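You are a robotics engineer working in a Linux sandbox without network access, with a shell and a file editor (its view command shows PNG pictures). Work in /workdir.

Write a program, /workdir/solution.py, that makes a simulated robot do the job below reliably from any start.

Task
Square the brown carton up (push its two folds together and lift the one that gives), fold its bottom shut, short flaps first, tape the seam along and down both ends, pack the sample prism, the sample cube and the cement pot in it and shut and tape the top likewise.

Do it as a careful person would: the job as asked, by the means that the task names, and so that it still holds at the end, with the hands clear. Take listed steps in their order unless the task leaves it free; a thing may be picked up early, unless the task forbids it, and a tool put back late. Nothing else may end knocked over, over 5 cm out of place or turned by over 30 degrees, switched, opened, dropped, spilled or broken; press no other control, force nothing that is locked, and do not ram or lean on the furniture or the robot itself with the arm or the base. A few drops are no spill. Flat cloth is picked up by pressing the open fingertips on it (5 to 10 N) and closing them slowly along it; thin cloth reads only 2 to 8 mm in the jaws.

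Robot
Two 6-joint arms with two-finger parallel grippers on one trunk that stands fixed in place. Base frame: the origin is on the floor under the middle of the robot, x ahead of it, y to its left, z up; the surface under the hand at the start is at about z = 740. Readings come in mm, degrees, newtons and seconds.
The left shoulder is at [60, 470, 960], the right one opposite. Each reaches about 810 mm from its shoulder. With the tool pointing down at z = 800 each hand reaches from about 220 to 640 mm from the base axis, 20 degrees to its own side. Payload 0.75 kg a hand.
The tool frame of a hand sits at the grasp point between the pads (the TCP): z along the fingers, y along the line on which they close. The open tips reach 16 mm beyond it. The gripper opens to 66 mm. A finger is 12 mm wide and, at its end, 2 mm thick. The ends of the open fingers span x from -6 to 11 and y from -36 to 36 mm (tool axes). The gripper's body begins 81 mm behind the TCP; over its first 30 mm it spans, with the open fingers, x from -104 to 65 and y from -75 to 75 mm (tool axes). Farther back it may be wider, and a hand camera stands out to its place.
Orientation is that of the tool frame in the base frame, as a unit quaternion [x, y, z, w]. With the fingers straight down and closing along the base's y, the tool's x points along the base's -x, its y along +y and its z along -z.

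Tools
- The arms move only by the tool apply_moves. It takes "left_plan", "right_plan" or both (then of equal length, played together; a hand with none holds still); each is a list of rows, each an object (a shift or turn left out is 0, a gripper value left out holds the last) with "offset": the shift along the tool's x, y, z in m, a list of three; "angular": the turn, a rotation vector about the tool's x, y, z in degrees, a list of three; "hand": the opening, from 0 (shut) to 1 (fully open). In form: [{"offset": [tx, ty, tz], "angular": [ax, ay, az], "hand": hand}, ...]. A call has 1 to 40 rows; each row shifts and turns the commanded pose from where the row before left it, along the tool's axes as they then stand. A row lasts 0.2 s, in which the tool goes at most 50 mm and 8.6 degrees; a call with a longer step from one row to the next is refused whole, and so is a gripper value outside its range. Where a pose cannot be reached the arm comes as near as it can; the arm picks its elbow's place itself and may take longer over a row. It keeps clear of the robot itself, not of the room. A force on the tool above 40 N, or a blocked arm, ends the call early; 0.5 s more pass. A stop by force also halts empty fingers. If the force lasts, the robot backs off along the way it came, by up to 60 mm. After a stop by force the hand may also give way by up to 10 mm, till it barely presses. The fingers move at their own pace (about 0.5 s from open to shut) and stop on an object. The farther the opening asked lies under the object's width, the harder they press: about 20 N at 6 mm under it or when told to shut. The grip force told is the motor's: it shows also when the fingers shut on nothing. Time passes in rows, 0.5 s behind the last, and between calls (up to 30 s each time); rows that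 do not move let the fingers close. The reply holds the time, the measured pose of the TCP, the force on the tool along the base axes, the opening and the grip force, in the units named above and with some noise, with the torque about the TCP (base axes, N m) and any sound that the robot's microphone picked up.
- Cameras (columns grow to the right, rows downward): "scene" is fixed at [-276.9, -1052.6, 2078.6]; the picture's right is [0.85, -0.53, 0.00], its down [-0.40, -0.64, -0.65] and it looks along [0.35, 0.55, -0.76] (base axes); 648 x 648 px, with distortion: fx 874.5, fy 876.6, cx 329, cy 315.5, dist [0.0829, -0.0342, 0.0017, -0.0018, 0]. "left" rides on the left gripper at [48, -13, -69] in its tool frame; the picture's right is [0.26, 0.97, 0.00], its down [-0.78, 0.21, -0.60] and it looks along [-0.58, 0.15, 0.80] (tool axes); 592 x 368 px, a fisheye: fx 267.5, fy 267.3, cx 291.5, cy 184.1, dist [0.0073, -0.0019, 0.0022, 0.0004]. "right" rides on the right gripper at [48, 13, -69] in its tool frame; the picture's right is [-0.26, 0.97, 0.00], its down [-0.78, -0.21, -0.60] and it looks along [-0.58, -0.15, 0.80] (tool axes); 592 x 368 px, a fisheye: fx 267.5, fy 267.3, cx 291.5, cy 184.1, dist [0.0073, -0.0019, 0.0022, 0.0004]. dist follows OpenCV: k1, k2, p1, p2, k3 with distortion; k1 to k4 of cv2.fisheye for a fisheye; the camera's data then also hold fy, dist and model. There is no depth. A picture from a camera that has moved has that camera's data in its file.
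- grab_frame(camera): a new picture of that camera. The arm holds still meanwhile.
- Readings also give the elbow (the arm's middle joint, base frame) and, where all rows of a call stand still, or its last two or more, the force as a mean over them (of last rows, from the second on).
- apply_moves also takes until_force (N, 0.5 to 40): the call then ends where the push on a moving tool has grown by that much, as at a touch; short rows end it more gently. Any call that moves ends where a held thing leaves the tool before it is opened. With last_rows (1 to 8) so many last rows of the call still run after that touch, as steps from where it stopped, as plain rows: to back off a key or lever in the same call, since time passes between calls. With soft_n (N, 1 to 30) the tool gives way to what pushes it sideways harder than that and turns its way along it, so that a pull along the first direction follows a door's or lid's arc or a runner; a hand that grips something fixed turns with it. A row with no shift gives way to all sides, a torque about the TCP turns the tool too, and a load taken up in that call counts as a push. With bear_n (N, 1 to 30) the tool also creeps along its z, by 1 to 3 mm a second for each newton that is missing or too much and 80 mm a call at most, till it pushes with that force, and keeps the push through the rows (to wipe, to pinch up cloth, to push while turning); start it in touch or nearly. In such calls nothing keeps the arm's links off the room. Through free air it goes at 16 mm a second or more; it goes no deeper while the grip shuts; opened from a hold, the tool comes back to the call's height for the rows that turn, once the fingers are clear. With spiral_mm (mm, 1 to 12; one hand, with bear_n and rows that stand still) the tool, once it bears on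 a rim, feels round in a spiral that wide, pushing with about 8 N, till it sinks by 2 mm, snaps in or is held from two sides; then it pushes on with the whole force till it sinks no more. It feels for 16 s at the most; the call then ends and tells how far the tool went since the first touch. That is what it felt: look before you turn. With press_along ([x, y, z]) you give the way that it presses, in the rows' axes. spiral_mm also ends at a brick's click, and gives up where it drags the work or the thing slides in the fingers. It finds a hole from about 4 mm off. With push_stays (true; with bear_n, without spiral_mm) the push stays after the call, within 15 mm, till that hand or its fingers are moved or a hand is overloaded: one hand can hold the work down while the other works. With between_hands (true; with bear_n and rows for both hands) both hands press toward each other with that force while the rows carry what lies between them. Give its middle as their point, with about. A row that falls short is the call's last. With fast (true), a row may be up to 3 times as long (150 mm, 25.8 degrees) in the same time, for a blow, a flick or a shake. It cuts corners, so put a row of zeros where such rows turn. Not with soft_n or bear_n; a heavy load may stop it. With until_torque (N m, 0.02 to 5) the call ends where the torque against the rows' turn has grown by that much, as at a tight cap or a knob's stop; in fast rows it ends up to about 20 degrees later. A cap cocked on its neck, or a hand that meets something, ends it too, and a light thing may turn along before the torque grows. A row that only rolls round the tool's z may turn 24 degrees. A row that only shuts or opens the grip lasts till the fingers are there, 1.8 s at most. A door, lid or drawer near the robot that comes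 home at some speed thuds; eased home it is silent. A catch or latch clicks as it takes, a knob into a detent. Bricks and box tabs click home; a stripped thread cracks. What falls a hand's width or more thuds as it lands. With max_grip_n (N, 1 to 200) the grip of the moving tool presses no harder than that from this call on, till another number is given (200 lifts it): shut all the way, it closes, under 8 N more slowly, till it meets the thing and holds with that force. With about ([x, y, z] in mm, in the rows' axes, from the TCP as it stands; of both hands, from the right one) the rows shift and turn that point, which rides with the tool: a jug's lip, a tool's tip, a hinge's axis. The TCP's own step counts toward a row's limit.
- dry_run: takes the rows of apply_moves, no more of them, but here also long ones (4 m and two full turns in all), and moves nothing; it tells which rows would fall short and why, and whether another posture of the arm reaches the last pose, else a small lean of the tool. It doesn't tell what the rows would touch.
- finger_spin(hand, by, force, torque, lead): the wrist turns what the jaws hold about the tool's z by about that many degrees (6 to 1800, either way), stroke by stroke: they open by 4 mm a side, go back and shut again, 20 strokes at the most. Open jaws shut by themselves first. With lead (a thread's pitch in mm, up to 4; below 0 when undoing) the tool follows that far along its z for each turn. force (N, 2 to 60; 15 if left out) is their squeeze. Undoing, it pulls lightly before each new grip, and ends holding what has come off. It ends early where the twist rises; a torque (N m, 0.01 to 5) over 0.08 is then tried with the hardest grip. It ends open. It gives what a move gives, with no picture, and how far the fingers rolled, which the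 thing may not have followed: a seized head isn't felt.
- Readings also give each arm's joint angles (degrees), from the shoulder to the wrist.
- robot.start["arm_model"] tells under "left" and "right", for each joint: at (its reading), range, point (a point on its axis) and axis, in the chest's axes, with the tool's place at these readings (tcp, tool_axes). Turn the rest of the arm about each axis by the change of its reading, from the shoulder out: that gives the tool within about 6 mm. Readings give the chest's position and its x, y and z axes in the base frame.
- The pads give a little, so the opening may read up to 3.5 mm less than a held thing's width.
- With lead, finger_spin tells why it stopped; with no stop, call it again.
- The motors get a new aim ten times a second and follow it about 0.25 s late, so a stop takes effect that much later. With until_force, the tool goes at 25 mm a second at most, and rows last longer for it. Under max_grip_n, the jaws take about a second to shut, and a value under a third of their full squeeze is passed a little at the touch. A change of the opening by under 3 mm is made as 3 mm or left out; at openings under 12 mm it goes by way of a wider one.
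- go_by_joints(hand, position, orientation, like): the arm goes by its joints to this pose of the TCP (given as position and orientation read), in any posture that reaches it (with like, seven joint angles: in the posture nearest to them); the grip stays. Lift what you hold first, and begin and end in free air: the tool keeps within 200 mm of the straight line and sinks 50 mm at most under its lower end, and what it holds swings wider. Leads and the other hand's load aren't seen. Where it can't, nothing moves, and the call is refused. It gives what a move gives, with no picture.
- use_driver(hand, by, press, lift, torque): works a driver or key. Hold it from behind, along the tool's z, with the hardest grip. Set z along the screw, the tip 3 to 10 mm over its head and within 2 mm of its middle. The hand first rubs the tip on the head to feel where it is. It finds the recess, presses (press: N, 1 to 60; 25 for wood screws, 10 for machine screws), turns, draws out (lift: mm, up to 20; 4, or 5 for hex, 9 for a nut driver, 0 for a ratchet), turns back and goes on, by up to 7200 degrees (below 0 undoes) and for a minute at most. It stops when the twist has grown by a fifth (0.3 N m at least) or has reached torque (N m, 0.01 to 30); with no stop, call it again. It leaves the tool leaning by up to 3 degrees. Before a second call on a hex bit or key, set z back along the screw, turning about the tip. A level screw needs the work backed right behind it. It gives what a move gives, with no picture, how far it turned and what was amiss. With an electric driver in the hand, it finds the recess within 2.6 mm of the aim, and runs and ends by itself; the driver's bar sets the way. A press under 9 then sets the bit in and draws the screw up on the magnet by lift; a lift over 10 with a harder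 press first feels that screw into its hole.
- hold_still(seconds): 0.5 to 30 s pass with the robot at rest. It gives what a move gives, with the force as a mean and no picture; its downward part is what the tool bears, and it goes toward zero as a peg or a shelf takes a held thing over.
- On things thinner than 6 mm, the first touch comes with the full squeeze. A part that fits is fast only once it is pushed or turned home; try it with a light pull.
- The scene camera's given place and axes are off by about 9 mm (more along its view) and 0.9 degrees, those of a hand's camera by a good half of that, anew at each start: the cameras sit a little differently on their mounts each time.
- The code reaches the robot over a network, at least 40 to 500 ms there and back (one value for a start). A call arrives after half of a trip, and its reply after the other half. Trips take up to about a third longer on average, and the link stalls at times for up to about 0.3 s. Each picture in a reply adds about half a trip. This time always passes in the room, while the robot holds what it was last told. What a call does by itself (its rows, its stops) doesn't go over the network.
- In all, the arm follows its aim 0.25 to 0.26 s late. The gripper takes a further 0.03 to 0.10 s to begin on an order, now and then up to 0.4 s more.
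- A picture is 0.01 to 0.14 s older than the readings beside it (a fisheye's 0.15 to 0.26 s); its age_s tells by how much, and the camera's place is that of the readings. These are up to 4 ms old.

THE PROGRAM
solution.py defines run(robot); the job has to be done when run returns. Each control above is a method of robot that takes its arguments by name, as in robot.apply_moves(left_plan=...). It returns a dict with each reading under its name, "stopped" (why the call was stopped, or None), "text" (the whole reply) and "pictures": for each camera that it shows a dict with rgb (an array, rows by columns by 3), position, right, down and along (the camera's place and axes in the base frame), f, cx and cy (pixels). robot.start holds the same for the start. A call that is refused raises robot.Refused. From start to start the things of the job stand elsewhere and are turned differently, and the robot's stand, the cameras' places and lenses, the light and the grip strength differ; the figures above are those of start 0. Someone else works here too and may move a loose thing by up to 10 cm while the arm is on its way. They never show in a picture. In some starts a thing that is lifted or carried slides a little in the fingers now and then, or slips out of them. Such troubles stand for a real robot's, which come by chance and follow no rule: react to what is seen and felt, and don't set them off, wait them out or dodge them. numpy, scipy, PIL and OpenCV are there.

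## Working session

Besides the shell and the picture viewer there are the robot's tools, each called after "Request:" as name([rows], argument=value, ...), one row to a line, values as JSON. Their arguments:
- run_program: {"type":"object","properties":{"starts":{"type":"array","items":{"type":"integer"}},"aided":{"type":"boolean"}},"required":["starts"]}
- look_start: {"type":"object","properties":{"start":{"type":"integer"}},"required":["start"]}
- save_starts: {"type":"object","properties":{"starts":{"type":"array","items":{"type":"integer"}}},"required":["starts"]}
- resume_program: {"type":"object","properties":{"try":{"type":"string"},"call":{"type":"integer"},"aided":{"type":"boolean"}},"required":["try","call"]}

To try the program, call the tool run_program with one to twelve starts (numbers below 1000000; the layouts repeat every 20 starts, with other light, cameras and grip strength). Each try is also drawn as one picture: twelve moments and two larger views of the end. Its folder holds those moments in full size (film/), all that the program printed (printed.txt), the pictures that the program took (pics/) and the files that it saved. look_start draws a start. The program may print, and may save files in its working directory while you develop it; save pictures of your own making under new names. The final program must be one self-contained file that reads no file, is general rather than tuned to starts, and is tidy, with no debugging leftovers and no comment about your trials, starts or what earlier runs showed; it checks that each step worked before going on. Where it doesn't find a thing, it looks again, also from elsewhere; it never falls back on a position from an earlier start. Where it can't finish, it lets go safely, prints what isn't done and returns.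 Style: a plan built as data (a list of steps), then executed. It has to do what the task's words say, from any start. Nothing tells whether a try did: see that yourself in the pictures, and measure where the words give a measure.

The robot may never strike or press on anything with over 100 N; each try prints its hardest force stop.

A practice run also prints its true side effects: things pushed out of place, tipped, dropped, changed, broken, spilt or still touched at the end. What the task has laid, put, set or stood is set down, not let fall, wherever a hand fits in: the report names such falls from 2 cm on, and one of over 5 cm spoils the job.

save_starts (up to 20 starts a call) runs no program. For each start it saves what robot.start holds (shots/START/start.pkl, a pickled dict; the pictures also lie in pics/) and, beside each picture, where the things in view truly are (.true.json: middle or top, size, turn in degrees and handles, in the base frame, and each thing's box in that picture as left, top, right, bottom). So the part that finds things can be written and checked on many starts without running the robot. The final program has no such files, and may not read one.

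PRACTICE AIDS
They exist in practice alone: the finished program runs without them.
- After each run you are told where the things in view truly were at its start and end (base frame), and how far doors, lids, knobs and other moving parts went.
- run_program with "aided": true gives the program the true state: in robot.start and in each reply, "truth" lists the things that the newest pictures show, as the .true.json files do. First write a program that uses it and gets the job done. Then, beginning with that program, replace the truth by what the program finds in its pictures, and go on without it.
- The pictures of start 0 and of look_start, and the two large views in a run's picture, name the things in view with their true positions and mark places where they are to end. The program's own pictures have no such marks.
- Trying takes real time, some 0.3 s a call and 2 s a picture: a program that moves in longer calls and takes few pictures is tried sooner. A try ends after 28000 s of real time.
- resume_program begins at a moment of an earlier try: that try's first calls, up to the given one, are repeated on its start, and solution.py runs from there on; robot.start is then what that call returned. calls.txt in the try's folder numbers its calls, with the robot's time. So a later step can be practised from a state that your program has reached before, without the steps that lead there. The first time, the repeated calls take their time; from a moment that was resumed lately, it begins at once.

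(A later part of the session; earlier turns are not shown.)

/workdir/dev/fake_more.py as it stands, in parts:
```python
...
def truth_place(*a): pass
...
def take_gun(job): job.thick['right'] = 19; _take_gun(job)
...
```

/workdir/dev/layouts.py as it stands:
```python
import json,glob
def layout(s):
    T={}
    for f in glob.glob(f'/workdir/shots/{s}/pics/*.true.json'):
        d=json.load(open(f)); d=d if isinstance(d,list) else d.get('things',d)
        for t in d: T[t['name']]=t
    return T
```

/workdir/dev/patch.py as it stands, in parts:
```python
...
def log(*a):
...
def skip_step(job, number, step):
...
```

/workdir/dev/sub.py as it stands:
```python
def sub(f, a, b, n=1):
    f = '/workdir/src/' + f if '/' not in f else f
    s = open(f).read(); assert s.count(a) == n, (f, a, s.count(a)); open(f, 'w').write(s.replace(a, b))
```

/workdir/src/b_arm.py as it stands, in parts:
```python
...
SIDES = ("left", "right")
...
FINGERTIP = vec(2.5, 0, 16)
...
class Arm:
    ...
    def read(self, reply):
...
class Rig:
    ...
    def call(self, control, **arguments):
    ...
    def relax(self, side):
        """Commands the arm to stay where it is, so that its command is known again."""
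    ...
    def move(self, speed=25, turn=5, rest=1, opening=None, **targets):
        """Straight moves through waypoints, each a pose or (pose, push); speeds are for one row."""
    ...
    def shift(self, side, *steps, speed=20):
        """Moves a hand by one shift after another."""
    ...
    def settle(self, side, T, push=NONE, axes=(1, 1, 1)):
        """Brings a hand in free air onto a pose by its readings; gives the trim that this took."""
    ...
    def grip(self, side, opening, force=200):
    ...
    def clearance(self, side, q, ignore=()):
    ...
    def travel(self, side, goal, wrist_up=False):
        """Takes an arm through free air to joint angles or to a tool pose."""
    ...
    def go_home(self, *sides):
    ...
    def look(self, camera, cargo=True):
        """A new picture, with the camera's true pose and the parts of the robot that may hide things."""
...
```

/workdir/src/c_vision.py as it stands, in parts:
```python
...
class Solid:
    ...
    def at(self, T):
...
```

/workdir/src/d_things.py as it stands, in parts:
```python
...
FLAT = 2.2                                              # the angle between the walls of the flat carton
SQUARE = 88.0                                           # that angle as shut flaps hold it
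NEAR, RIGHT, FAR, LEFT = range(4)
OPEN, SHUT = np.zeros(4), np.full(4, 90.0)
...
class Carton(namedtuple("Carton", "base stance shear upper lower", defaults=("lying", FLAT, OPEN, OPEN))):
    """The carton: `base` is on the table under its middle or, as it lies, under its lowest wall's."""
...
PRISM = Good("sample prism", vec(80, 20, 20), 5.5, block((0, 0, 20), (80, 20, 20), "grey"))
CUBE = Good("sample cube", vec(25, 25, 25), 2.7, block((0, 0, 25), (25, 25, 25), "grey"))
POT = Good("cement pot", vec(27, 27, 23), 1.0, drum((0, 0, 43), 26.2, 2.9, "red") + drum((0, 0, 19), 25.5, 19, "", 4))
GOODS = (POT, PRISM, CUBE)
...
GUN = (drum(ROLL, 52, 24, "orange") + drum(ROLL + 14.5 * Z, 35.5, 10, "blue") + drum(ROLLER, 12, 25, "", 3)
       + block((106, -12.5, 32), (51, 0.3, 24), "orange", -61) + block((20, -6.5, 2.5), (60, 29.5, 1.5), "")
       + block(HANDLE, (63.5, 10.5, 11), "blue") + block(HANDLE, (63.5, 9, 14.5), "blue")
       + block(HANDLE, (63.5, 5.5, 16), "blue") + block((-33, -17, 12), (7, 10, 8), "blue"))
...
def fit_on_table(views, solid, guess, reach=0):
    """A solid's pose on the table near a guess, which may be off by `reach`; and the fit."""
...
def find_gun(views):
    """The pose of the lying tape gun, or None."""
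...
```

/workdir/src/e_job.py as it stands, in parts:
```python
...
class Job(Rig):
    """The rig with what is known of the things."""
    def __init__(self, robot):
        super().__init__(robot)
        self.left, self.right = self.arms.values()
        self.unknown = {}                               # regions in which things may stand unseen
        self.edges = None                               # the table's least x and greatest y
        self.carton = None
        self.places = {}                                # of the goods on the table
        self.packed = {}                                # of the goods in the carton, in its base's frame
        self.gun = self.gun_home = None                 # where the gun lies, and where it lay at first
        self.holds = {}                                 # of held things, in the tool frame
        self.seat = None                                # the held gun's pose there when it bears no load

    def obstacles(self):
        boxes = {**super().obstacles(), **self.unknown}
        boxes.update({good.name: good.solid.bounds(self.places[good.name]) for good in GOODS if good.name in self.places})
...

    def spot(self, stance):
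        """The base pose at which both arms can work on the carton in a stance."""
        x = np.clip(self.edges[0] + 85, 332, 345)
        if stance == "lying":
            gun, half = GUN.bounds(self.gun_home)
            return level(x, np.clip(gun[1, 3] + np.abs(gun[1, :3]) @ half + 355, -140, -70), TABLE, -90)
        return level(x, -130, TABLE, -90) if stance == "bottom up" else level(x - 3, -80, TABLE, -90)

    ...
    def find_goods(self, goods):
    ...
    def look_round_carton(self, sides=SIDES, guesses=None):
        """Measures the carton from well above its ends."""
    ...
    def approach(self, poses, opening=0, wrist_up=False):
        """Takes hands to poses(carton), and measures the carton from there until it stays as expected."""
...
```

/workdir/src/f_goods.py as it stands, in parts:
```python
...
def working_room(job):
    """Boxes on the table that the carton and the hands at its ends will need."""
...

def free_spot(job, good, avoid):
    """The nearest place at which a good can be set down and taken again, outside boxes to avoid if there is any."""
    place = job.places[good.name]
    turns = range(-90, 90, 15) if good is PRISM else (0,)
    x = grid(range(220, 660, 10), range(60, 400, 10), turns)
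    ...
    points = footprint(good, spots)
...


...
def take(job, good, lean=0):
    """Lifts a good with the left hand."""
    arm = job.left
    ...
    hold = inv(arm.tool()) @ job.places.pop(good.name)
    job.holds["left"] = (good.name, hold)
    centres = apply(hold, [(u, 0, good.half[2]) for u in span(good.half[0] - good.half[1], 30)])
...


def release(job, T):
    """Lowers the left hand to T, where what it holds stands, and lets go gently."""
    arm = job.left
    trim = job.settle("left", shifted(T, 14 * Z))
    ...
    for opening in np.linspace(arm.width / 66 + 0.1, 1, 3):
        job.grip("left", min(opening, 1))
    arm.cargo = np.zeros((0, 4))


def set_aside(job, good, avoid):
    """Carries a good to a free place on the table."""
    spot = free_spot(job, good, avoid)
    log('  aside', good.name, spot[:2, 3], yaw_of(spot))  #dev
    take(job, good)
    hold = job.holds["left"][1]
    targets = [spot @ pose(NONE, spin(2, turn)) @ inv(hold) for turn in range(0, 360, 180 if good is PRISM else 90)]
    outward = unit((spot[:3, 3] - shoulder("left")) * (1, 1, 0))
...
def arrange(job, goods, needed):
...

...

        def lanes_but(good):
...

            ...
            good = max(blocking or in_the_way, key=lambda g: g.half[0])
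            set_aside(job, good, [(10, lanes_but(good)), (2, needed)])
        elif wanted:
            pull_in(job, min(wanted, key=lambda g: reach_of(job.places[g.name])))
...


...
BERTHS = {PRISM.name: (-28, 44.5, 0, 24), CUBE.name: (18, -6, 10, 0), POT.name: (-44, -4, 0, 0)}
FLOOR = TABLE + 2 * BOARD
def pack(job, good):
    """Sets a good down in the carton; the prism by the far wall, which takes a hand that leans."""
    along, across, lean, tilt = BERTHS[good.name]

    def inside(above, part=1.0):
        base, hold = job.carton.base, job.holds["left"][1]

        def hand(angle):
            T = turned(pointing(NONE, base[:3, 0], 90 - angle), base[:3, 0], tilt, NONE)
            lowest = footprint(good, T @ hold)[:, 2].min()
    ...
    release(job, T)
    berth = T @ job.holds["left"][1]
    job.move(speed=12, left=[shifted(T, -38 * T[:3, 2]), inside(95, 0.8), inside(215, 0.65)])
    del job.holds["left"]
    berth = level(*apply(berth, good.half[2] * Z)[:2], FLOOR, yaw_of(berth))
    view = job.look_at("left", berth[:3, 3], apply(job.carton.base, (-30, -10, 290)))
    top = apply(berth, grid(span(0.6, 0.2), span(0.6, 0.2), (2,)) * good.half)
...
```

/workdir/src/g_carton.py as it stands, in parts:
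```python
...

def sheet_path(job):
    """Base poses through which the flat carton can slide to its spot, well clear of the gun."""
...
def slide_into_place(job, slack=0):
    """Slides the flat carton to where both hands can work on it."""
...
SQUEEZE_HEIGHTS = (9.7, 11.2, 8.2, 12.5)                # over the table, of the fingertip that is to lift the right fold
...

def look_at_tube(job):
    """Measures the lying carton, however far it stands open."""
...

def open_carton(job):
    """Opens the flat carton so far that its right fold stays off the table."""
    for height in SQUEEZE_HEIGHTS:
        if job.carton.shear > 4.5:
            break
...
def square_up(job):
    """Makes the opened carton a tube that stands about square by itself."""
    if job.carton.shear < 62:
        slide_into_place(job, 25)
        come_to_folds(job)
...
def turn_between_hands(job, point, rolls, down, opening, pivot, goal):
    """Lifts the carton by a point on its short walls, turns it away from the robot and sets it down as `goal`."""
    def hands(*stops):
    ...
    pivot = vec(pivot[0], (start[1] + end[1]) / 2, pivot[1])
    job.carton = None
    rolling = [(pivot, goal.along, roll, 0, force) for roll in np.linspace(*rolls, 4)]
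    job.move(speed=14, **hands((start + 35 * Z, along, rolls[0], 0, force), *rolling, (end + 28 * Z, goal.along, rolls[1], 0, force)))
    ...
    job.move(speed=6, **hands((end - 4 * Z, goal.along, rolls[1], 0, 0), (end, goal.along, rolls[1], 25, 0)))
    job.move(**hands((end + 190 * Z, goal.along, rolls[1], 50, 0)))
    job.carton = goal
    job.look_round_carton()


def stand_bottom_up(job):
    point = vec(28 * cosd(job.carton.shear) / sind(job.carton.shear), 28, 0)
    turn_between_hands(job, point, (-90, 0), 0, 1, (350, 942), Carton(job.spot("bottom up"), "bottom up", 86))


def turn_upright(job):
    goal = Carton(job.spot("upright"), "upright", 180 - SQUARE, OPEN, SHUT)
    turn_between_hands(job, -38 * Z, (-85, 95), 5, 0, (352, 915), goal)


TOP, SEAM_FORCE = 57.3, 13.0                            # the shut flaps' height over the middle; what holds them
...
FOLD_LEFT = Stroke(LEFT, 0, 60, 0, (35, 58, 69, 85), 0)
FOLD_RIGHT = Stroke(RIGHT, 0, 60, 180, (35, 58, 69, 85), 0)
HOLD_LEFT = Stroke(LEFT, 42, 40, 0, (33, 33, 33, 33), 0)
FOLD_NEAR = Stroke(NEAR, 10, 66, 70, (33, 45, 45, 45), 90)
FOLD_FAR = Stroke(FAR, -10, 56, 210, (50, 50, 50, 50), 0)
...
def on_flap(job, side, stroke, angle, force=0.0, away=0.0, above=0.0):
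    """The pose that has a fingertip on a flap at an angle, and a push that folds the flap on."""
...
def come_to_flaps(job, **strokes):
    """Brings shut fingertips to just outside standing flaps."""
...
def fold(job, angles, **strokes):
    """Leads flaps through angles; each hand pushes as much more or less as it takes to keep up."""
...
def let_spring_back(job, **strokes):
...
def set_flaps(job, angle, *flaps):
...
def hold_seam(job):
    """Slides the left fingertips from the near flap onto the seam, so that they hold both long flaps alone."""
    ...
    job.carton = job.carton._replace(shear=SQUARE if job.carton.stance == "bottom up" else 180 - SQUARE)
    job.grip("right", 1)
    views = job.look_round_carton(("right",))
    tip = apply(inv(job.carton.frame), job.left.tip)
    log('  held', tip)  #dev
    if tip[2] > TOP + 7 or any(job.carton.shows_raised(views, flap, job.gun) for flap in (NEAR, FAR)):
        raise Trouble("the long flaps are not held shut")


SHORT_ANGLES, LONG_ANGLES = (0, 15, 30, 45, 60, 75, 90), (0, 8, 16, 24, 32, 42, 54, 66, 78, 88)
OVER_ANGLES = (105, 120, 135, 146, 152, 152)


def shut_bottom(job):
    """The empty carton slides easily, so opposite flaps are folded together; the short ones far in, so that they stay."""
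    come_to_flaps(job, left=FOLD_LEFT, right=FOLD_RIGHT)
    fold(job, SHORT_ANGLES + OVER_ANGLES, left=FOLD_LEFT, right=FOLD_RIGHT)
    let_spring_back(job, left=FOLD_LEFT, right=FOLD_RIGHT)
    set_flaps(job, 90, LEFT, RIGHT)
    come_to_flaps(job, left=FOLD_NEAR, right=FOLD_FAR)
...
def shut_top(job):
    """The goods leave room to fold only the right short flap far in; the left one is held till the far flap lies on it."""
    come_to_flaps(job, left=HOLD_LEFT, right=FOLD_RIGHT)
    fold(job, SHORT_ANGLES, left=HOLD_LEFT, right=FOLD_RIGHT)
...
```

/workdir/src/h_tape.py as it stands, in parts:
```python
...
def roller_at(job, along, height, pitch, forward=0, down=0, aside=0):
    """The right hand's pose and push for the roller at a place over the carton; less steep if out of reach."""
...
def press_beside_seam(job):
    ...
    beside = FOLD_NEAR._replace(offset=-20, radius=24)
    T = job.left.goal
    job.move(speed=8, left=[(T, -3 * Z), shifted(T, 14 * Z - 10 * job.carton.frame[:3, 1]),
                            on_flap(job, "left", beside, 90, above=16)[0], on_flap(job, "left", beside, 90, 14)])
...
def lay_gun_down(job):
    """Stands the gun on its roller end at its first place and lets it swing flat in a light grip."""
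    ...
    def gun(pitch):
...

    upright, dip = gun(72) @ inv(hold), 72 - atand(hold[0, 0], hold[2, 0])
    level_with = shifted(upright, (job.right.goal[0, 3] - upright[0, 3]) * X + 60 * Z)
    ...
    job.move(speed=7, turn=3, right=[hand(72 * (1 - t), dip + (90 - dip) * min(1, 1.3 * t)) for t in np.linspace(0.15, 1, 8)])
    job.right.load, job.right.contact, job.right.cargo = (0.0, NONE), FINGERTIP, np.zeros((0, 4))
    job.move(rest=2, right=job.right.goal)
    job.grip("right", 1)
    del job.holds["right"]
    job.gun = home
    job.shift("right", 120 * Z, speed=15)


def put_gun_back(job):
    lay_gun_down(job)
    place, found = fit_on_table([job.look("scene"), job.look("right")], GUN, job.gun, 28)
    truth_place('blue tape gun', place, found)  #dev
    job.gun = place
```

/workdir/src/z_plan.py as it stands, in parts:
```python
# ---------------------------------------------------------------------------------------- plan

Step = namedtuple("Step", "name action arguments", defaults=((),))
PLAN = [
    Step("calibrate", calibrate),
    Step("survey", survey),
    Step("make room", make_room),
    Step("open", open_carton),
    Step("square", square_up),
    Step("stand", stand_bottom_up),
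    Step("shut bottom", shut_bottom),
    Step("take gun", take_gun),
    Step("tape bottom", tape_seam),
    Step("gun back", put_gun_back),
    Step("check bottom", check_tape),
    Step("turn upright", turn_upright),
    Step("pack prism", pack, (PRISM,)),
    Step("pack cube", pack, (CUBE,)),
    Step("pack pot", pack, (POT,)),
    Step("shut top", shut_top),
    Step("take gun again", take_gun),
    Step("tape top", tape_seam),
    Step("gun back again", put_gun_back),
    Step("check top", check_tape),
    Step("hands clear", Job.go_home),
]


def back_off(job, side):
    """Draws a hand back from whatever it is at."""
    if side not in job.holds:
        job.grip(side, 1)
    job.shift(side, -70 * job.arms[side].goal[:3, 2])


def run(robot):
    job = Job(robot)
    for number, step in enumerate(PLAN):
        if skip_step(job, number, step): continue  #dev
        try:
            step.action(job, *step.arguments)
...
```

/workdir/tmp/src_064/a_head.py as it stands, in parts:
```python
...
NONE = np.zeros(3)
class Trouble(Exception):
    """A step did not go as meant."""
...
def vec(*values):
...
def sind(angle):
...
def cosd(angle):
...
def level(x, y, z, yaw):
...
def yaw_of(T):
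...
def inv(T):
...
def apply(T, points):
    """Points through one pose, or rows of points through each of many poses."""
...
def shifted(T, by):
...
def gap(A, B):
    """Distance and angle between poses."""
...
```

```bash
cd /workdir; cat src/d_things.py
```

```text
# -------------------------------------------------------------------------------------- things

# The carton's frame sits in its middle: x toward the right wall, y toward the far wall, z along
# the tube. Walls and flaps are listed near, right, far, left.
HALF_LONG, HALF_WIDE, BOARD, FLAP = 120.0, 85.0, 3.5, 86.2
HINGES = vec(55.5, 52, 55.5, 52)
FLAT = 2.2                                              # the angle between the walls of the flat carton
SQUARE = 88.0                                           # that angle as shut flaps hold it
NEAR, RIGHT, FAR, LEFT = range(4)
OPEN, SHUT = np.zeros(4), np.full(4, 90.0)


def carton_shape(shear, upper=OPEN, lower=OPEN):
    wide = HALF_WIDE * heading(shear)
    corners = np.array([-HALF_LONG * X - wide, HALF_LONG * X - wide, HALF_LONG * X + wide, -HALF_LONG * X + wide])
    sides = np.roll(corners, -1, 0) - corners
    inward = np.cross(Z, unit(sides))
    walls = pose(corners + sides / 2 - inward * BOARD / 2, np.stack([unit(sides), inward, np.tile(Z, (4, 1))], -1))
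    frames, halves = [walls], [np.column_stack([norm(sides) / 2, [BOARD / 2] * 4, HINGES])]
    for end, angles in ((1, upper), (-1, lower)):
        frames.append(walls @ pose(end * HINGES[:, None] * Z, spin(0, -end * angles)) @ pose(end * FLAP / 2 * Z))
        halves.append(np.column_stack([norm(sides) / 2 - 2.5, [BOARD / 2] * 4, [FLAP / 2] * 4]))
    return Solid(np.vstack(frames), np.vstack(halves), ["brown"] * 12)


def nudged(T, x):
    """A level pose moved by x[0], x[1] on the table and turned by x[2] about its own origin."""
    return pose(T[:3, 3] + (x[0], x[1], 0), spin(2, x[2]) @ T[:3, :3])


def table_moves(T, reach, step, turn, turn_step):
    """Rigid moves of a thing at T over the table."""
    x = grid(span(reach, step), span(reach, step), span(turn, turn_step))
    return pose(T[:3, 3] + x * (1, 1, 0), spin(2, x[:, 2])) @ pose(-T[:3, 3])


class Carton(namedtuple("Carton", "base stance shear upper lower", defaults=("lying", FLAT, OPEN, OPEN))):
    """The carton: `base` is on the table under its middle or, as it lies, under its lowest wall's."""

    @property
    def frame(self):
        if self.stance == "lying":
            return self.base @ pose((HALF_WIDE * cosd(self.shear), 0, BOARD + HALF_WIDE * sind(self.shear)), spin(0, 90))
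        return self.base @ pose({"bottom up": 141.5, "upright": 58.0}[self.stance] * Z)

    @property
    def along(self):
        return self.base[:3, 0]

    @property
    def solid(self):
        return carton_shape(self.shear, self.upper, self.lower).at(self.frame)

    @property
    def bounds(self):
        return carton_shape(self.shear, self.upper, self.lower).bounds(self.frame)

    def varied(self, x):
        return self._replace(base=nudged(self.base, x), shear=self.shear + x[3], upper=self.upper + x[4:])

    def fitted(self, views, reach):
        """The carton as the pictures show it within `reach` of here, and the fit."""
        carton = self
        for far, turn in ((reach, 30), (18, 6))[reach <= 18:]:
            moves = table_moves(carton.frame, far, far / 9, turn, turn / 4)
            carton = carton._replace(base=sweep(views, carton.solid, moves, far / 9) @ carton.base)
        tube = self.shear != FLAT
        free = np.r_[1, 1, 1, tube and self.upper[NEAR] != 90 and self.lower[NEAR] != 90, tube & (self.upper != 90)]
        found = fit(views, lambda x: carton.varied(x * free).solid, (8, 8, 4, 6, 3, 3, 3, 3), slack=2)
        return carton.varied(found.x * free), found

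    def flap_frame(self, flap, angle):
        """On an upper flap's hinge: x along it, z along the flap, y the way in which it folds."""
        return self.solid.frames[flap] @ pose(HINGES[flap] * Z, spin(0, -angle))

    def shows_raised(self, views, flap, gun):
        """Whether the pictures show brown where a flap that is taken for shut would stick out if it were not."""
        body = self.solid + GUN.at(gun)
        body.halves += 4
        for angle in range(5, 80, 10):
            points, shares = apply(self.flap_frame(flap, angle), grid(span(110, 10), (0,), range(15, 85, 7))), []
            for view in views:
                eye = view.T[:3, 3]
                uv = view.project(points[view.sees(points) & np.isinf(body.cast(eye, unit(points - eye))[0])])
                if len(uv) > 7:
                    shares.append(np.mean((view.sample("brown", uv) > 0.075) & (view.sample("light", uv) > 0.15)))
            log('   raised?', flap, angle, np.round(shares, 2))  #dev
            if shares and min(shares) > 0.8:
                return True
        return False


def find_sheet(views):
    """Roughly where the flat carton lies."""
    plane = TopView((0, 800), (-700, 400), 6)
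    brown = plane.votes(views, "brown", TABLE + 5, 0.075)
    score, x, y, yaw = plane.peaks(range(-180, 0, 3), lambda yaw: plane.respond(
        brown, yaw, 300, lambda u, v: contrast(rectangle(u, v, 205, 142), rectangle(u, v, 235, 172))))[0]
    log('sheet score', score)  #dev
    if score < 0.25:
        raise Trouble("the flat carton is not to be seen")
    return level(x, y, TABLE, yaw) @ pose(-HALF_WIDE * X)


# A good's frame stands on the table under its middle; the hand closes along its y.
Good = namedtuple("Good", "name half weight solid")
PRISM = Good("sample prism", vec(80, 20, 20), 5.5, block((0, 0, 20), (80, 20, 20), "grey"))
CUBE = Good("sample cube", vec(25, 25, 25), 2.7, block((0, 0, 25), (25, 25, 25), "grey"))
POT = Good("cement pot", vec(27, 27, 23), 1.0, drum((0, 0, 43), 26.2, 2.9, "red") + drum((0, 0, 19), 25.5, 19, "", 4))
GOODS = (POT, PRISM, CUBE)

# The tape gun's frame is on the table under its middle as it lies, x from the handle to the roller.
ROLL, ROLLER, GUN_CENTRE = vec(34.5, 9.5, 32), vec(141, -52, 31), vec(15, -5, 22)
HANDLE = vec(-89.5, -17, 30)
GUN = (drum(ROLL, 52, 24, "orange") + drum(ROLL + 14.5 * Z, 35.5, 10, "blue") + drum(ROLLER, 12, 25, "", 3)
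       + block((106, -12.5, 32), (51, 0.3, 24), "orange", -61) + block((20, -6.5, 2.5), (60, 29.5, 1.5), "")
       + block(HANDLE, (63.5, 10.5, 11), "blue") + block(HANDLE, (63.5, 9, 14.5), "blue")
       + block(HANDLE, (63.5, 5.5, 16), "blue") + block((-33, -17, 12), (7, 10, 8), "blue"))
GUN_BALLS = np.array([(*ROLL, 58), (*ROLLER, 28), (100, -25, 30, 34), (-60, -17, 30, 20), (-100, -17, 30, 20),
                      (-138, -17, 30, 20)])


def fit_on_table(views, solid, guess, reach=0):
    """A solid's pose on the table near a guess, which may be off by `reach`; and the fit."""
    if reach:
        guess = sweep(views, solid.at(guess), table_moves(guess, reach, reach / 7, 10, 2.5), reach / 7) @ guess
    found = fit(views, lambda x: solid.at(nudged(guess, x)), (8, 8, 8), (7, 4, 3), 6)
    return nudged(guess, found.x), found


def good_candidates(views, good, plane):
    """Poses at which the pictures show something like a good's top."""
    top = TABLE + 2 * good.half[2]
    if good is POT:
        red = plane.votes(views, "red", top, 0.08)
        found = plane.peaks([0], lambda yaw: plane.respond(
            red, yaw, 45, lambda u, v: contrast(np.hypot(u, v) < 25, np.hypot(u, v) < 42)), 2)
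    else:
        grey = np.clip(plane.median(views, "grey", top), -0.1, 0.16)
        a, b = good.half[:2]

        def edge(normal, half, other):
            def weigh(u, v):
                depth, along = half - (u, v, -u, -v)[normal], (v, u)[normal % 2]
                strip = (np.abs(along) < other - 2) & (np.abs(depth) < 9)
                return contrast(strip & (depth > 2), strip & (depth < -2))
            return weigh

        def score_at(yaw):
            sides = [plane.respond(grey, yaw, a + 20, edge(k, *((a, b), (b, a))[k % 2])) for k in range(4)]
            return np.minimum(np.array(sides), 0.03).sum(0) + np.min(sides, 0)

        found = plane.peaks(range(0, 180 if a > b else 90, 5), score_at, 4)
    return [level(x, y, TABLE, yaw) for _, x, y, yaw in found]


def find_good(views, good, plane, others=()):
    """A good's pose on the table, or None; `others` are (good, pose) of those known to lie elsewhere."""
    best, place = 0.5, None
    for guess in good_candidates(views, good, plane):
        T, found = fit_on_table(views, good.solid, guess)
        log('   candidate', good.name, T[:2, 3], yaw_of(T), found.count, found.share)  #dev
        apart = all(box_distance(P, other.half, T[:3, 3]) > good.half[1] - 6 for other, P in others)
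        if apart and found.count >= 14 and found.share > best:
            best, place = found.share, T
    return place


def find_gun(views):
    """The pose of the lying tape gun, or None."""
    plane = TopView((100, 800), (-950, -100), 4)
    hub, tape = (plane.votes(views, name, TABLE + 54, limit) for name, limit in (("blue", 0.12), ("orange", 0.08)))
    handle = plane.votes(views, "blue", TABLE + 44, 0.12)
    roll = (plane.respond(hub, 0, 60, lambda u, v: contrast(np.hypot(u, v) < 33, np.hypot(u, v) < 54))
            + plane.respond(tape, 0, 60, lambda u, v: -contrast(np.hypot(u, v) < 37, np.hypot(u, v) < 52)))
    score, x, y, yaw = plane.peaks(range(0, 360, 4), lambda yaw: roll + plane.respond(
        handle, yaw, 200, lambda u, v: contrast(rectangle(u + 128, v + 26, 58, 10), rectangle(u + 128, v + 26, 58, 35))))[0]
    T, found = fit_on_table(views, GUN, level(x, y, TABLE, yaw) @ pose(-ROLL * (1, 1, 0)), 10)
    log('   gun', score, T[:2, 3], yaw_of(T), found.count, found.share)  #dev
    return T if found.share > 0.5 and found.count > 30 else None


def find_table_edges(views):
    """The least x and the greatest y of the table top, where its colour ends."""
    plane = TopView((180, 640), (-120, 560), 4)
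    warmth, light = (plane.median(views, name, TABLE) for name in ("brown", "grey"))
    across = np.median(warmth[plane.xs > 300], 0)
    fall = across[:-4] - across[4:]
    left = plane.ys[2:-2][np.argmax(fall * (plane.ys[2:-2] > 150))] if fall.max() > 0.012 else plane.ys[-1]
    strip = (plane.ys > 0) & (plane.ys < left - 20)
    change = np.median((np.abs(warmth[3:] - warmth[:-3]) * 3 + np.abs(light[3:] - light[:-3]))[:, strip], 1)
    edges = plane.xs[1:-2][(change > 0.06) & (plane.xs[1:-2] < 330)]
    log('   table', fall.max(), change.max())  #dev
    return (edges.max() if len(edges) else plane.xs[0]), left


class Calibration:
    """Finds the errors of arms and cameras, and the flat carton's pose, from sights of its outline."""

    def __init__(self, rig, sheet):
        self.rig, self.guess, self.sheet, self.sights = rig, sheet, sheet, []
        self.x = np.zeros(45)
        self.sigma = np.r_[ERROR_SPREAD, ERROR_SPREAD, 9, 9, 14, 1, 1, 1, 40, 40, 6]

    def add(self, view):
        """Takes a picture in, if the carton's outline is found in it."""
        solid = Carton(self.sheet).solid
        eye = pose(view.T[:3, 3], view.T[:3, :3])
        reach = 9 if view.fisheye else 2.5
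        turns = grid(span(reach, reach / 10), span(reach, reach / 10), span(6, 3))
        solid = solid.at(sweep([view], solid, eye @ pose(NONE, from_rotvec(turns)) @ inv(eye)))
        found = fit([view], lambda x: solid.at(eye @ small(x) @ inv(eye)), (15, 15, 15, 4, 4, 4), (14, 10, 6, 4, 3))
        if found.share < 0.7 or found.count < 40:
            return False
        m = found.matches[0]
        self.sights.append((view, apply(inv(self.sheet), Carton(self.sheet).solid.points(m.box, m.local)), m))
        for scale in (20, 4, 1):
            self.x = robust_fit(self.misses, self.x, self.sigma, scale, 2)
        self.install(self.x)
        return True

    def install(self, x):
        for arm, errors in zip(self.rig.arms.values(), (x[:18], x[18:36])):
            if not np.array_equal(errors, arm.errors):
                arm.set_errors(errors)
        self.rig.scene_shift, self.sheet = small(x[36:42]), nudged(self.guess, x[42:])

    def update(self, view):
        """Gives a picture its camera's pose by the errors as now known."""
        arm = self.rig.arms.get(view.camera)
        view.T = arm.tool(view.q) @ arm.mount if arm else view.given @ self.rig.scene_shift
        return view

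    def misses(self, x):
        self.install(x)
        return np.concatenate([((self.update(view).project(apply(self.sheet, points)) - m.uv) * m.normal).sum(1)
                               for view, points, m in self.sights])

    def agreement(self):
        """For each picture, the share of its edge points that are in accord with the rest."""
        close = np.abs(self.misses(self.x)) < 2
        ends = np.cumsum([len(points) for _, points, _ in self.sights])
        return np.array([part.mean() for part in np.split(close, ends[:-1])])

    def weed(self):
        """Leaves out the pictures that disagree with the rest; gives for each picture whether it was kept."""
        kept = self.agreement() > 0.75
        self.sights = list(itertools.compress(self.sights, kept))
        self.x = robust_fit(self.misses, self.x, self.sigma, 1, 4) if kept.any() else self.x
        self.install(self.x)
        return kept

    def postures(self, side):
        """Joint angles from which a hand sees the carton, each as unlike the earlier ones as can be."""
        middle = apply(self.sheet, (HALF_WIDE + 50 * SIGN[side], 0, 0))
        places = middle + grid(span(210, 70), span(280, 70), (200, 270, 340))
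        places = places[(norm(places - middle) < 400) & (norm(places - middle) > 240)]
        q, _ = self.rig.viewpoints(side, middle, places, room=45)
        q = q[(np.abs(q[:, 3]) < 115) & (np.abs(q[:, 5]) < 150)]
        weights = vec(2, 2, 1.5, 1, 1, 0.6)
        novelty = norm((q - HOME) * weights)
        chosen = q[np.argmin(novelty)]
        while True:
            yield chosen
            novelty = np.minimum(novelty, norm((q - chosen) * weights))
            chosen = q[np.argmax(novelty)]
```

```bash
cd /workdir; cat > /tmp/e.py <<'EOF'
import sys; sys.path.insert(0,'dev')
from sub import sub
# ---- job
sub('e_job.py', '''        self.seat = None                                # the held gun's pose there when it bears no load
''', '''        self.seat = None                                # the held gun's pose there when it bears no load
        self.turning = None                             # the carton as it is to stand, while it is being turned
        self.pressing = False                           # whether the left hand holds the long flaps shut
''')
sub('e_job.py', '''    def spot(self, stance):
''', '''    def forget_hold(self, side):
        arm = self.arms[side]
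        arm.load, arm.contact, arm.cargo = (0.0, NONE), FINGERTIP, np.zeros((0, 4))
        del self.holds[side]

    def spot(self, stance):
''')
# ---- goods
sub('f_goods.py', '''        job.grip("left", min(opening, 1))
    arm.cargo = np.zeros((0, 4))


def set_aside(job, good, avoid):
    """Carries a good to a free place on the table."""
    spot = free_spot(job, good, avoid)
    log('  aside', good.name, spot[:2, 3], yaw_of(spot))  #dev
    take(job, good)
    hold = job.holds["left"][1]
''', '''        job.grip("left", min(opening, 1))
    job.forget_hold("left")


def put_down(job, spot):
    """Carries the held good to a place on the table."""
    good, hold = job.holds["left"]
    log('  aside', good.name, spot[:2, 3], yaw_of(spot))  #dev
''')
sub('f_goods.py', '''    release(job, T)
    del job.holds["left"]
    job.places''', '''    release(job, T)
    job.places''')
sub('f_goods.py', '''            set_aside(job, good, [(10, lanes_but(good)), (2, needed)])
''', '''            spot = free_spot(job, good, job.places[good.name], [(10, lanes_but(good)), (2, needed)])
            take(job, good)
            put_down(job, spot)
''')
sub('f_goods.py', '''def free_spot(job, good, avoid):
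    """The nearest place at which a good can be set down and taken again, outside boxes to avoid if there is any."""
    place = job.places[good.name]
''', '''def free_spot(job, good, place, avoid):
    """The spot nearest to a place at which a good can be set down and taken again, outside boxes to avoid if there is any."""
''')
sub('f_goods.py', 'job.holds["left"] = (good.name, hold)', 'job.holds["left"] = (good, hold)')
sub('f_goods.py', '''    along, across, lean, tilt = BERTHS[good.name]

    def inside(above, part=1.0):
        base, hold = job.carton.base, job.holds["left"][1]
''', '''    along, across, lean, tilt = BERTHS[good.name]
    if good.name in job.packed:
        return

    def inside(above, part=1.0):
        base = job.carton.base
''')
sub('f_goods.py', '''    T = job.left.goal
    job.travel("left", shifted(T, (1010''', '''    T, hold = job.left.goal, job.holds["left"][1]
    job.travel("left", shifted(T, (1010''')
sub('f_goods.py', '''    berth = T @ job.holds["left"][1]
    job.move(speed=12, left=[shifted(T, -38 * T[:3, 2]), inside(95, 0.8), inside(215, 0.65)])
    del job.holds["left"]
    berth = level(*apply(berth, good.half[2] * Z)[:2], FLOOR, yaw_of(berth))
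''', '''    job.move(speed=12, left=[shifted(T, -38 * T[:3, 2]), inside(95, 0.8), inside(215, 0.65)])
    berth = level(*apply(T @ hold, good.half[2] * Z)[:2], FLOOR, yaw_of(T @ hold))
''')
# ---- carton
sub('g_carton.py', '''    for height in SQUEEZE_HEIGHTS:
        if job.carton.shear > 4.5:''', '''    for height in SQUEEZE_HEIGHTS:
        if job.carton.shear > 4.5:''')
sub('g_carton.py', '''    if job.carton.shear < 62:
        slide_into_place(job, 25)''', '''    if job.carton.stance == "lying" and job.carton.shear < 62:
        slide_into_place(job, 25)''')
sub('g_carton.py', '''    job.carton = None
    rolling''', '''    job.turning = goal
    rolling''')
sub('g_carton.py', '''    job.carton = goal
    job.look_round_carton()


def stand_bottom_up(job):
    point = vec(28 * cosd(job.carton.shear) / sind(job.carton.shear), 28, 0)
    turn_between_hands(job, point, (-90, 0), 0, 1, (350, 942), Carton(job.spot("bottom up"), "bottom up", 86))


def turn_upright(job):
    goal = Carton(job.spot("upright"), "upright", 180 - SQUARE, OPEN, SHUT)
    turn_between_hands(job, -38 * Z, (-85, 95), 5, 0, (352, 915), goal)
''', '''    job.look_round_carton(guesses=[goal])
    job.turning = None


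def stand_bottom_up(job):
    if job.carton.stance == "lying":
        point = vec(28 * cosd(job.carton.shear) / sind(job.carton.shear), 28, 0)
        turn_between_hands(job, point, (-90, 0), 0, 1, (350, 942), Carton(job.spot("bottom up"), "bottom up", 86))


def turn_upright(job):
    if job.carton.stance == "bottom up":
        goal = Carton(job.spot("upright"), "upright", 180 - SQUARE, OPEN, SHUT)
        turn_between_hands(job, -38 * Z, (-85, 95), 5, 0, (352, 915), goal)
''')
sub('g_carton.py', '''    job.move(**hands((end + 190 * Z, goal.along, rolls[1], 50, 0)))
''', '''    job.move(**hands((end + 190 * Z, goal.along, rolls[1], 50, 0)))
    job.carton, job.turning = goal, job.carton
''')
sub('e_job.py', "# the carton as it is to stand, while it is being turned", "# the other stance that the carton may have while it is turned")
sub('g_carton.py', '''        raise Trouble("the long flaps are not held shut")
''', '''        raise Trouble("the long flaps are not held shut")
    job.pressing = True


def press_seam(job):
    """Sets the left fingertips on the seam of long flaps that tape holds already."""
    across = FOLD_NEAR._replace(radius=88)
    job.approach(lambda _: {"left": on_flap(job, "left", across, 90, above=70)[0]})
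    trim = job.settle("left", on_flap(job, "left", across, 90, above=14)[0], axes=(1, 1, 0))
    T, push = on_flap(job, "left", across, 90, SEAM_FORCE)
    job.move(speed=5, left=[shifted(T, trim), (T, push)])
    job.pressing = True
''')
s=open('src/g_carton.py').read()
a=s.index('def shut_bottom'); b=s.index('    come_to_flaps(job, left=HOLD_LEFT')
s=s[:a]+'''def short_flaps_in(job):
    return job.carton.upper[[LEFT, RIGHT]].min() > 72


def shut_long_flaps(job):
    if job.pressing:
        return
    if (job.carton.upper == SHUT).all():
        return press_seam(job)
    come_to_flaps(job, left=FOLD_NEAR, right=FOLD_FAR)
    fold(job, LONG_ANGLES, left=FOLD_NEAR, right=FOLD_FAR)
    hold_seam(job)


def shut_bottom(job):
    """The empty carton slides easily, so opposite flaps are folded together; the short ones far in, so that they stay."""
    if not short_flaps_in(job):
        come_to_flaps(job, left=FOLD_LEFT, right=FOLD_RIGHT)
        fold(job, SHORT_ANGLES + OVER_ANGLES, left=FOLD_LEFT, right=FOLD_RIGHT)
        let_spring_back(job, left=FOLD_LEFT, right=FOLD_RIGHT)
        set_flaps(job, 90, LEFT, RIGHT)
    shut_long_flaps(job)


def shut_top(job):
    """The goods leave room to fold only the right short flap far in; the left one is held till the far flap lies on it."""
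    if short_flaps_in(job):
        return shut_long_flaps(job)
'''+s[b:]
s+='''
def find_carton(job):
    """Measures the carton when it is not known how its walls and flaps stand."""
    guesses = []
    for carton in filter(None, (job.carton, job.turning)):
        guesses.append(carton)
        if carton.stance == "lying":
            guesses += [carton._replace(shear=shear) for shear in (FLAT, 12, 24, 36, 50, 64, 78)]
        else:
            guesses += [carton._replace(upper=vec(long, short, long, short)) for long, short in
                        ((0, 0), (0, 22), (0, 45), (0, 65), (0, 85), (22, 90), (45, 90), (68, 90), (90, 90))]
    job.look_round_carton(guesses=guesses)
    job.turning = None

'''
a=s.index('def look_at_tube'); b=s.index('def open_carton')
s=s[:a]+s[b:]
s=s.replace('look_at_tube(job)','find_carton(job)')
a=s.index('def find_carton'); fc=s[a:]; s=s[:a].rstrip('\n')+'\n\n'
b=s.index('def sheet_path'); s=s[:b]+fc+'\n'+s[b:]
open('src/g_carton.py','w').write(s)
# ---- tape
sub('h_tape.py', '''    job.grip("right", 1)
    for attempt in range(4):
''', '''    if job.gun is None:
        job.find_gun()
    job.grip("right", 1)
    for _ in range(4):
''')
sub('h_tape.py', '''    T = job.left.goal
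    job.move(speed=8, left=[(T, -3 * Z), shifted(T, 14''', '''    T, job.pressing = job.left.goal, False
    job.move(speed=8, left=[(T, -3 * Z), shifted(T, 14''')
sub('h_tape.py', '''    job.right.load, job.right.contact, job.right.cargo = (0.0, NONE), FINGERTIP, np.zeros((0, 4))
    job.move(rest=2, right=job.right.goal)
    job.grip("right", 1)
    del job.holds["right"]
    job.gun = home
''', '''    job.forget_hold("right")
    job.gun = home
    job.move(rest=2, right=job.right.goal)
    job.grip("right", 1)
''')
sub('h_tape.py', '''    upright, dip = gun(72)''', '''    along = apply(inv(job.carton.frame), job.right.tip)[0]
    if along < 240:
        job.move(speed=15, turn=3, right=[roller_at(job, stop, 110, -60, aside=70) for stop in np.linspace(along, 280, 3)])
    upright, dip = gun(72)''')
sub('h_tape.py', '''def put_gun_back(job):
    lay_gun_down(job)
    place, found = fit_on_table([job.look("scene"), job.look("right")], GUN, job.gun, 28)
    truth_place('blue tape gun', place, found)  #dev
    job.gun = place
''', '''def put_gun_back(job):
    """Lays the gun down, and anew if it does not lie as it did at first."""
    for _ in range(3):
        if "right" in job.holds:
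            lay_gun_down(job)
            place, found = fit_on_table([job.look("scene"), job.look("right")], GUN, job.gun, 28)
            truth_place('blue tape gun', place, found)  #dev
            job.gun = place if found.share > 0.5 else None
        if job.gun is None:
            job.find_gun()
        distance, angle = gap(job.gun, job.gun_home)
        if distance < 38 and angle < 20:
            return
        take_gun(job)
    raise Trouble("the tape gun does not come to lie in its place")
''')
sub('d_things.py', "body = self.solid + GUN.at(gun)", "body = self.solid if gun is None else self.solid + GUN.at(gun)")
open('src/z_plan.py','w').write('''# ---------------------------------------------------------------------------------------- plan

# After trouble in a step the robot regroups and goes on from `back` steps earlier; a step that finds its work done passes.
Step = namedtuple("Step", "name action arguments back", defaults=((), 0))
PLAN = [
    Step("calibrate", calibrate),
    Step("survey", survey),
    Step("make room", make_room),
    Step("open", open_carton),
    Step("square", square_up, back=1),
    Step("stand", stand_bottom_up, back=2),
    Step("shut bottom", shut_bottom),
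    Step("take gun", take_gun, back=1),
    Step("tape bottom", tape_seam, back=2),
    Step("gun back", put_gun_back),
    Step("check bottom", check_tape, back=4),
    Step("turn upright", turn_upright),
    Step("pack prism", pack, (PRISM,)),
    Step("pack cube", pack, (CUBE,)),
    Step("pack pot", pack, (POT,)),
    Step("shut top", shut_top),
    Step("take gun again", take_gun, back=1),
    Step("tape top", tape_seam, back=2),
    Step("gun back again", put_gun_back),
    Step("check top", check_tape, back=4),
    Step("hands clear", Job.go_home),
]
TRIES = 4


def withdraw(job, side):
    """Draws a hand back from whatever it is at, and up."""
    arm = job.arms[side]
    if side not in job.holds and arm.width > 5:
        job.grip(side, 1)
    for _ in range(3):
        back = -45 * arm.goal[:3, 2]
        for steps in ((back, 60 * Z), (back,), (50 * Z,)) if job.clearance(side, arm.aim) < 20 else ():
            with suppress(Trouble):
                job.shift(side, *steps, speed=12)
                break


def let_go(job):
    """Sets down what the hands still hold and takes them out of the way, but for one that holds the seam."""
    job.call("hold_still", seconds=2)
    for side in [side for side in job.holds if job.arms[side].width < 10]:
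        job.forget_hold(side)
    if job.pressing and abs(apply(inv(job.carton.frame), job.left.tip)[2] - TOP) > 9:
        job.pressing = False
        job.relax("left")
    free = SIDES[job.pressing:]
    for side in free:
        withdraw(job, side)
    if "left" in job.holds:
        good, hold = job.holds["left"]
        put_down(job, free_spot(job, good, job.left.goal @ hold, [(2, working_room(job))]))
    if "right" in job.holds:
        lay_gun_down(job)
    job.go_home(*free)


def regroup(job):
    """Frees the hands after trouble, and finds again what may have moved."""
    let_go(job)
    if job.gun_home is None:
        return
    if not job.pressing:
        find_carton(job)
        lost = [good for good in GOODS if good.name not in job.places and good.name not in job.packed]
        if lost:
            job.find_goods(lost)


def run(robot):
    job, troubles, number, upset = Job(robot), Counter(), 0, False
    while number < len(PLAN) and max(troubles.values(), default=0) < TRIES:
        step = PLAN[number]
        if skip_step(job, number, step): number += 1; continue  #dev
        try:
            if upset:
                regroup(job)
                upset = False
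            step.action(job, *step.arguments)
            number += 1
        except Trouble as trouble:
            log('TROUBLE', trouble)  #dev
            print(f"{step.name}: {trouble}")
            troubles[step.name] += 1
            number, upset = number - step.back * (not upset), True
    if number < len(PLAN):
        job.pressing = False
        with suppress(Trouble):
            let_go(job)
        print("not done:", "; ".join(step.name for step in PLAN[number:]))
''')
EOF
python3 /tmp/e.py; head -16 src/a_head.py; cat dev/fake_more.py; cat dev/s
```

```text
"""Erects a carton, tapes its bottom, packs three goods in it, then shuts and tapes its top.

The job is the list PLAN at the end of this file; run() works through it. Lengths are in mm,
angles in degrees, forces in N; a pose is a 4 x 4 matrix, in the base frame unless said otherwise.
"""
import itertools
from collections import namedtuple

import cv2
import numpy as np
from scipy import ndimage
from scipy.spatial.transform import Rotation

TABLE = 740.0
X, Y, Z = np.eye(3)
NONE = np.zeros(3)
class _F: share = 1; count = 99
def fit_on_table(views, solid, guess, reach=0): return guess, _F
def truth_gun(*a): pass
def truth_place(*a): pass
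_take_gun = take_gun
def take_gun(job): job.thick['right'] = 19; _take_gun(job)
PLAN = [s._replace(action=take_gun) if s.action is _take_gun else s for s in PLAN]
def measure_gun(job, *c): pass
def truth_roller(job, w):
    c, r = job.right.balls(job.right.aim); c2, r2 = job.left.balls(job.left.aim); G = job.right.tool() @ job.holds['right'][1]
    log(w, 'pitch', round(atand(G[2, 0], -G[:3, 0] @ job.carton.along)), 'room', (norm(c[:, None] - c2) - r[:, None] - r2).min(), job.right.aim)
follow_gun = measure_gun
Carton.shows_raised = lambda *a: False
class _V:
    def sees(self, p): return np.ones(len(p), bool)
    def project(self, p): return p[:, :2]
    def sample(self, name, uv): return np.full(len(uv), 1.0 * (name == 'red'))
Dry.look = lambda self, *a, **k: _V()
def tape_seen(*a): pass
Dry.measure_carton = lambda self, *h, **k: [_V()] * 3
Dry.feel = lambda self, side, T, push=NONE: (self.move(**{side: (T, push)}), 0)[1]
#!/bin/bash
# dev/s TRY : per start, the last step, troubles and sounds
for d in $(ls -dv /workdir/runs/$(printf %03d $1)_start*); do
  echo "$(basename $d): $(grep '=====' $d/log.txt | tail -1 | cut -c1-60) | $(tail -1 $d/log.txt)"
  grep -E "TROUBLE|Trouble:|Error|stopped'|thud" $d/log.txt | cut -c1-${W:-170} | head -${N:-8} | sed 's/^/     /'
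done
```

```bash
cd /workdir; cat > /tmp/e.py <<'EOF'
import sys; sys.path.insert(0,'dev')
from sub import sub
sub('a_head.py','from collections import namedtuple\n','from collections import Counter, namedtuple\nfrom contextlib import suppress\n')
sub('g_carton.py','job.look_round_carton(guesses=[goal])','job.look_round_carton()')
EOF
python3 /tmp/e.py; cat dev/fake.py | head -70; timeout 500 python3 dev/fake.py 0,5,9 2>&1 | tail -20
```

```text
"""Kinematic dry run on the true layouts: python3 dev/fake.py LAYOUTS [from step] [-v]"""
import sys
exec(open('/workdir/dev/lib.py').read()); exec(open('/workdir/dev/layouts.py').read())
VERBOSE[0] = '-v' in sys.argv
KNOWN = pickle.load(open('/workdir/dev/known.pkl', 'rb'))
class Dry(Job):
    worst = {}
    def call(self, control, **a):
        self.n += 1
        for s, arm in self.arms.items():
            for r in a.get(s + '_plan', []):
                if norm(vec(*r['offset'])) > .05 or norm(vec(*r['angular'])) > 8.6: print('   LONG ROW', self.step, r)
                if 'hand' in r: arm.width = max(66 * r['hand'], self.thick.get(s, 0) if r['hand'] == 0 else 0)
            arm.q = arm.aim.copy()
        if any(p in a for p in ('right_plan',)) and self.step.startswith('tape'): self.heard += ['rip', 'snap']
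        return dict(stopped=None)
    def play(self, paths, openings=None, **o):
        for s, path in paths.items():
            q = np.array([p[0] for p in path]); c, r = self.arms[s].balls(q)
            d = {'platform': (box_distance(*PLATFORM, c) - r).min(), 'table': (box_distance(*TABLE_TOP, c[:, -13:-5]) - r[-13:-5]).min(), 'margin': joint_margin(q).min(), 'stretch': 604 - max(self.arms[s].stretch(self.arms[s].tool(x)) for x in q)}
            for g in GOODS:
                if g.name in self.places and self.step not in ('make room',) and 'pack' not in self.step: d['goods'] = min(d.get('goods', 99), (box_distance(*g.solid.bounds(self.places[g.name]), c) - r).min())
            o_ = SIDES[s == 'left']; qo = np.array([paths[o_][min(i, len(paths[o_]) - 1)][0] for i in range(len(path))]) if o_ in paths else np.tile(self.arms[o_].aim, (len(q), 1))
            c2, r2 = self.arms[o_].balls(qo); d['other'] = (norm(c[:, :, None] - c2[:, None]) - r[:, None] - r2).min()
            for k, v in d.items():
                if v < {'margin': 4, 'stretch': 4}.get(k, 3): self.worst[self.step, s[0], k] = round(min(v, self.worst.get((self.step, s[0], k), 99)), 1)
        Job.play(self, paths, openings, **o)
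    def look(self, camera): return None
    def measure_carton(self, *h, guesses=None): pass
    def find_goods(self, goods): pass
    def find_gun(self): self.gun = self.gun_home
def look_again(job, good, reach=0): job.thick['left'] = 2 * good.half[1] - 2; return 0
def truth_hold(*a): pass
exec(open('/workdir/dev/fake_more.py').read())
def dry(s):
    T = layout(s); job = Dry(NoRobot); job.n = 0; job.thick = {}; job.worst = {}
    for a in job.arms.values(): a.q = HOME.copy(); a.let_be()
    P = lambda t: level(*t[0][:2], TABLE, t[1]); k = KNOWN[s]
    job.carton = Carton(P(k['brown carton'])); job.gun = job.gun_home = P(k['blue tape gun']); job.edges = k.get('edges', (230, 330))
    job.places = {g.name: P(k[g.name]) for g in GOODS}
    far = apply(job.carton.base, grid((-120, 290), (142,), (0,)))[:, 0].max()
    job.unknown = {"beyond": (pose((far + 300, -250, 870)), vec(300, 350, 140))}
    acts = []
    for f in ('pull_in', 'set_aside'):
        if not hasattr(globals()[f], 'orig'):
            def wrapf(f=f, o=globals()[f]):
                def w(job, good, *a): o(job, good, *a); job.acts.append(f"{f[:4]} {good.name.split()[1]} {np.round(job.places[good.name][:2, 3]).astype(int)}")
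                w.orig = o; return w
            globals()[f] = wrapf()
    job.acts = acts
    for step in PLAN[2:]:
        job.step = step.name
        try: step.action(job, *step.arguments)
        except Trouble as t:
            print(s, 'TROUBLE in', step.name, t); 
            if VERBOSE[0]: traceback.print_exc()
            break
    print(s, job.n, 'calls', *acts * ('-a' in sys.argv), {' '.join(k): float(v) for k, v in job.worst.items()})
for s in (range(20) if sys.argv[1] == 'all' else map(int, sys.argv[1].split(','))): dry(s)
Traceback (most recent call last):
  File "/workdir/dev/fake.py", line 59, in <module>
    for s in (range(20) if sys.argv[1] == 'all' else map(int, sys.argv[1].split(','))): dry(s)
                                                                                        ~~~^^^
  File "/workdir/dev/fake.py", line 45, in dry
    if not hasattr(globals()[f], 'orig'):
                   ~~~~~~~~~^^^
KeyError: 'set_aside'
```

```bash
cd /workdir; python3 - <<'EOF'
s=open('dev/fake.py').read()
s=s.replace("for f in ('pull_in', 'set_aside'):","for f in ('pull_in',):")
open('dev/fake.py','w').write(s)
EOF
timeout 550 python3 dev/fake.py 0,5,9 2>&1 | tail -20
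```

```text
0 429 calls {'shut bottom l other': 0.8, 'shut bottom r other': 0.8, 'tape bottom r other': -7.0, 'tape bottom l other': -7.6, 'shut top l other': -2.7, 'shut top r other': -8.6, 'tape top r other': -4.0, 'tape top l platform': -4.4, 'tape top l other': -5.3}
5 445 calls {'shut bottom l other': 0.8, 'shut bottom r other': 0.8, 'tape bottom r other': -7.0, 'tape bottom l other': -7.6, 'shut top l other': -2.7, 'shut top r other': -8.6, 'tape top r other': -4.0, 'tape top l platform': -4.4, 'tape top l other': -5.3}
9 415 calls {'shut bottom l other': 0.8, 'shut bottom r other': 0.8, 'tape bottom r other': -7.0, 'tape bottom l other': -7.6, 'shut top l other': -2.7, 'shut top r other': -8.6, 'tape top r other': -4.0, 'tape top l platform': -4.4, 'tape top l other': -5.3}
```

```bash
cd /workdir; dev/build
```

```text
(no output)
```

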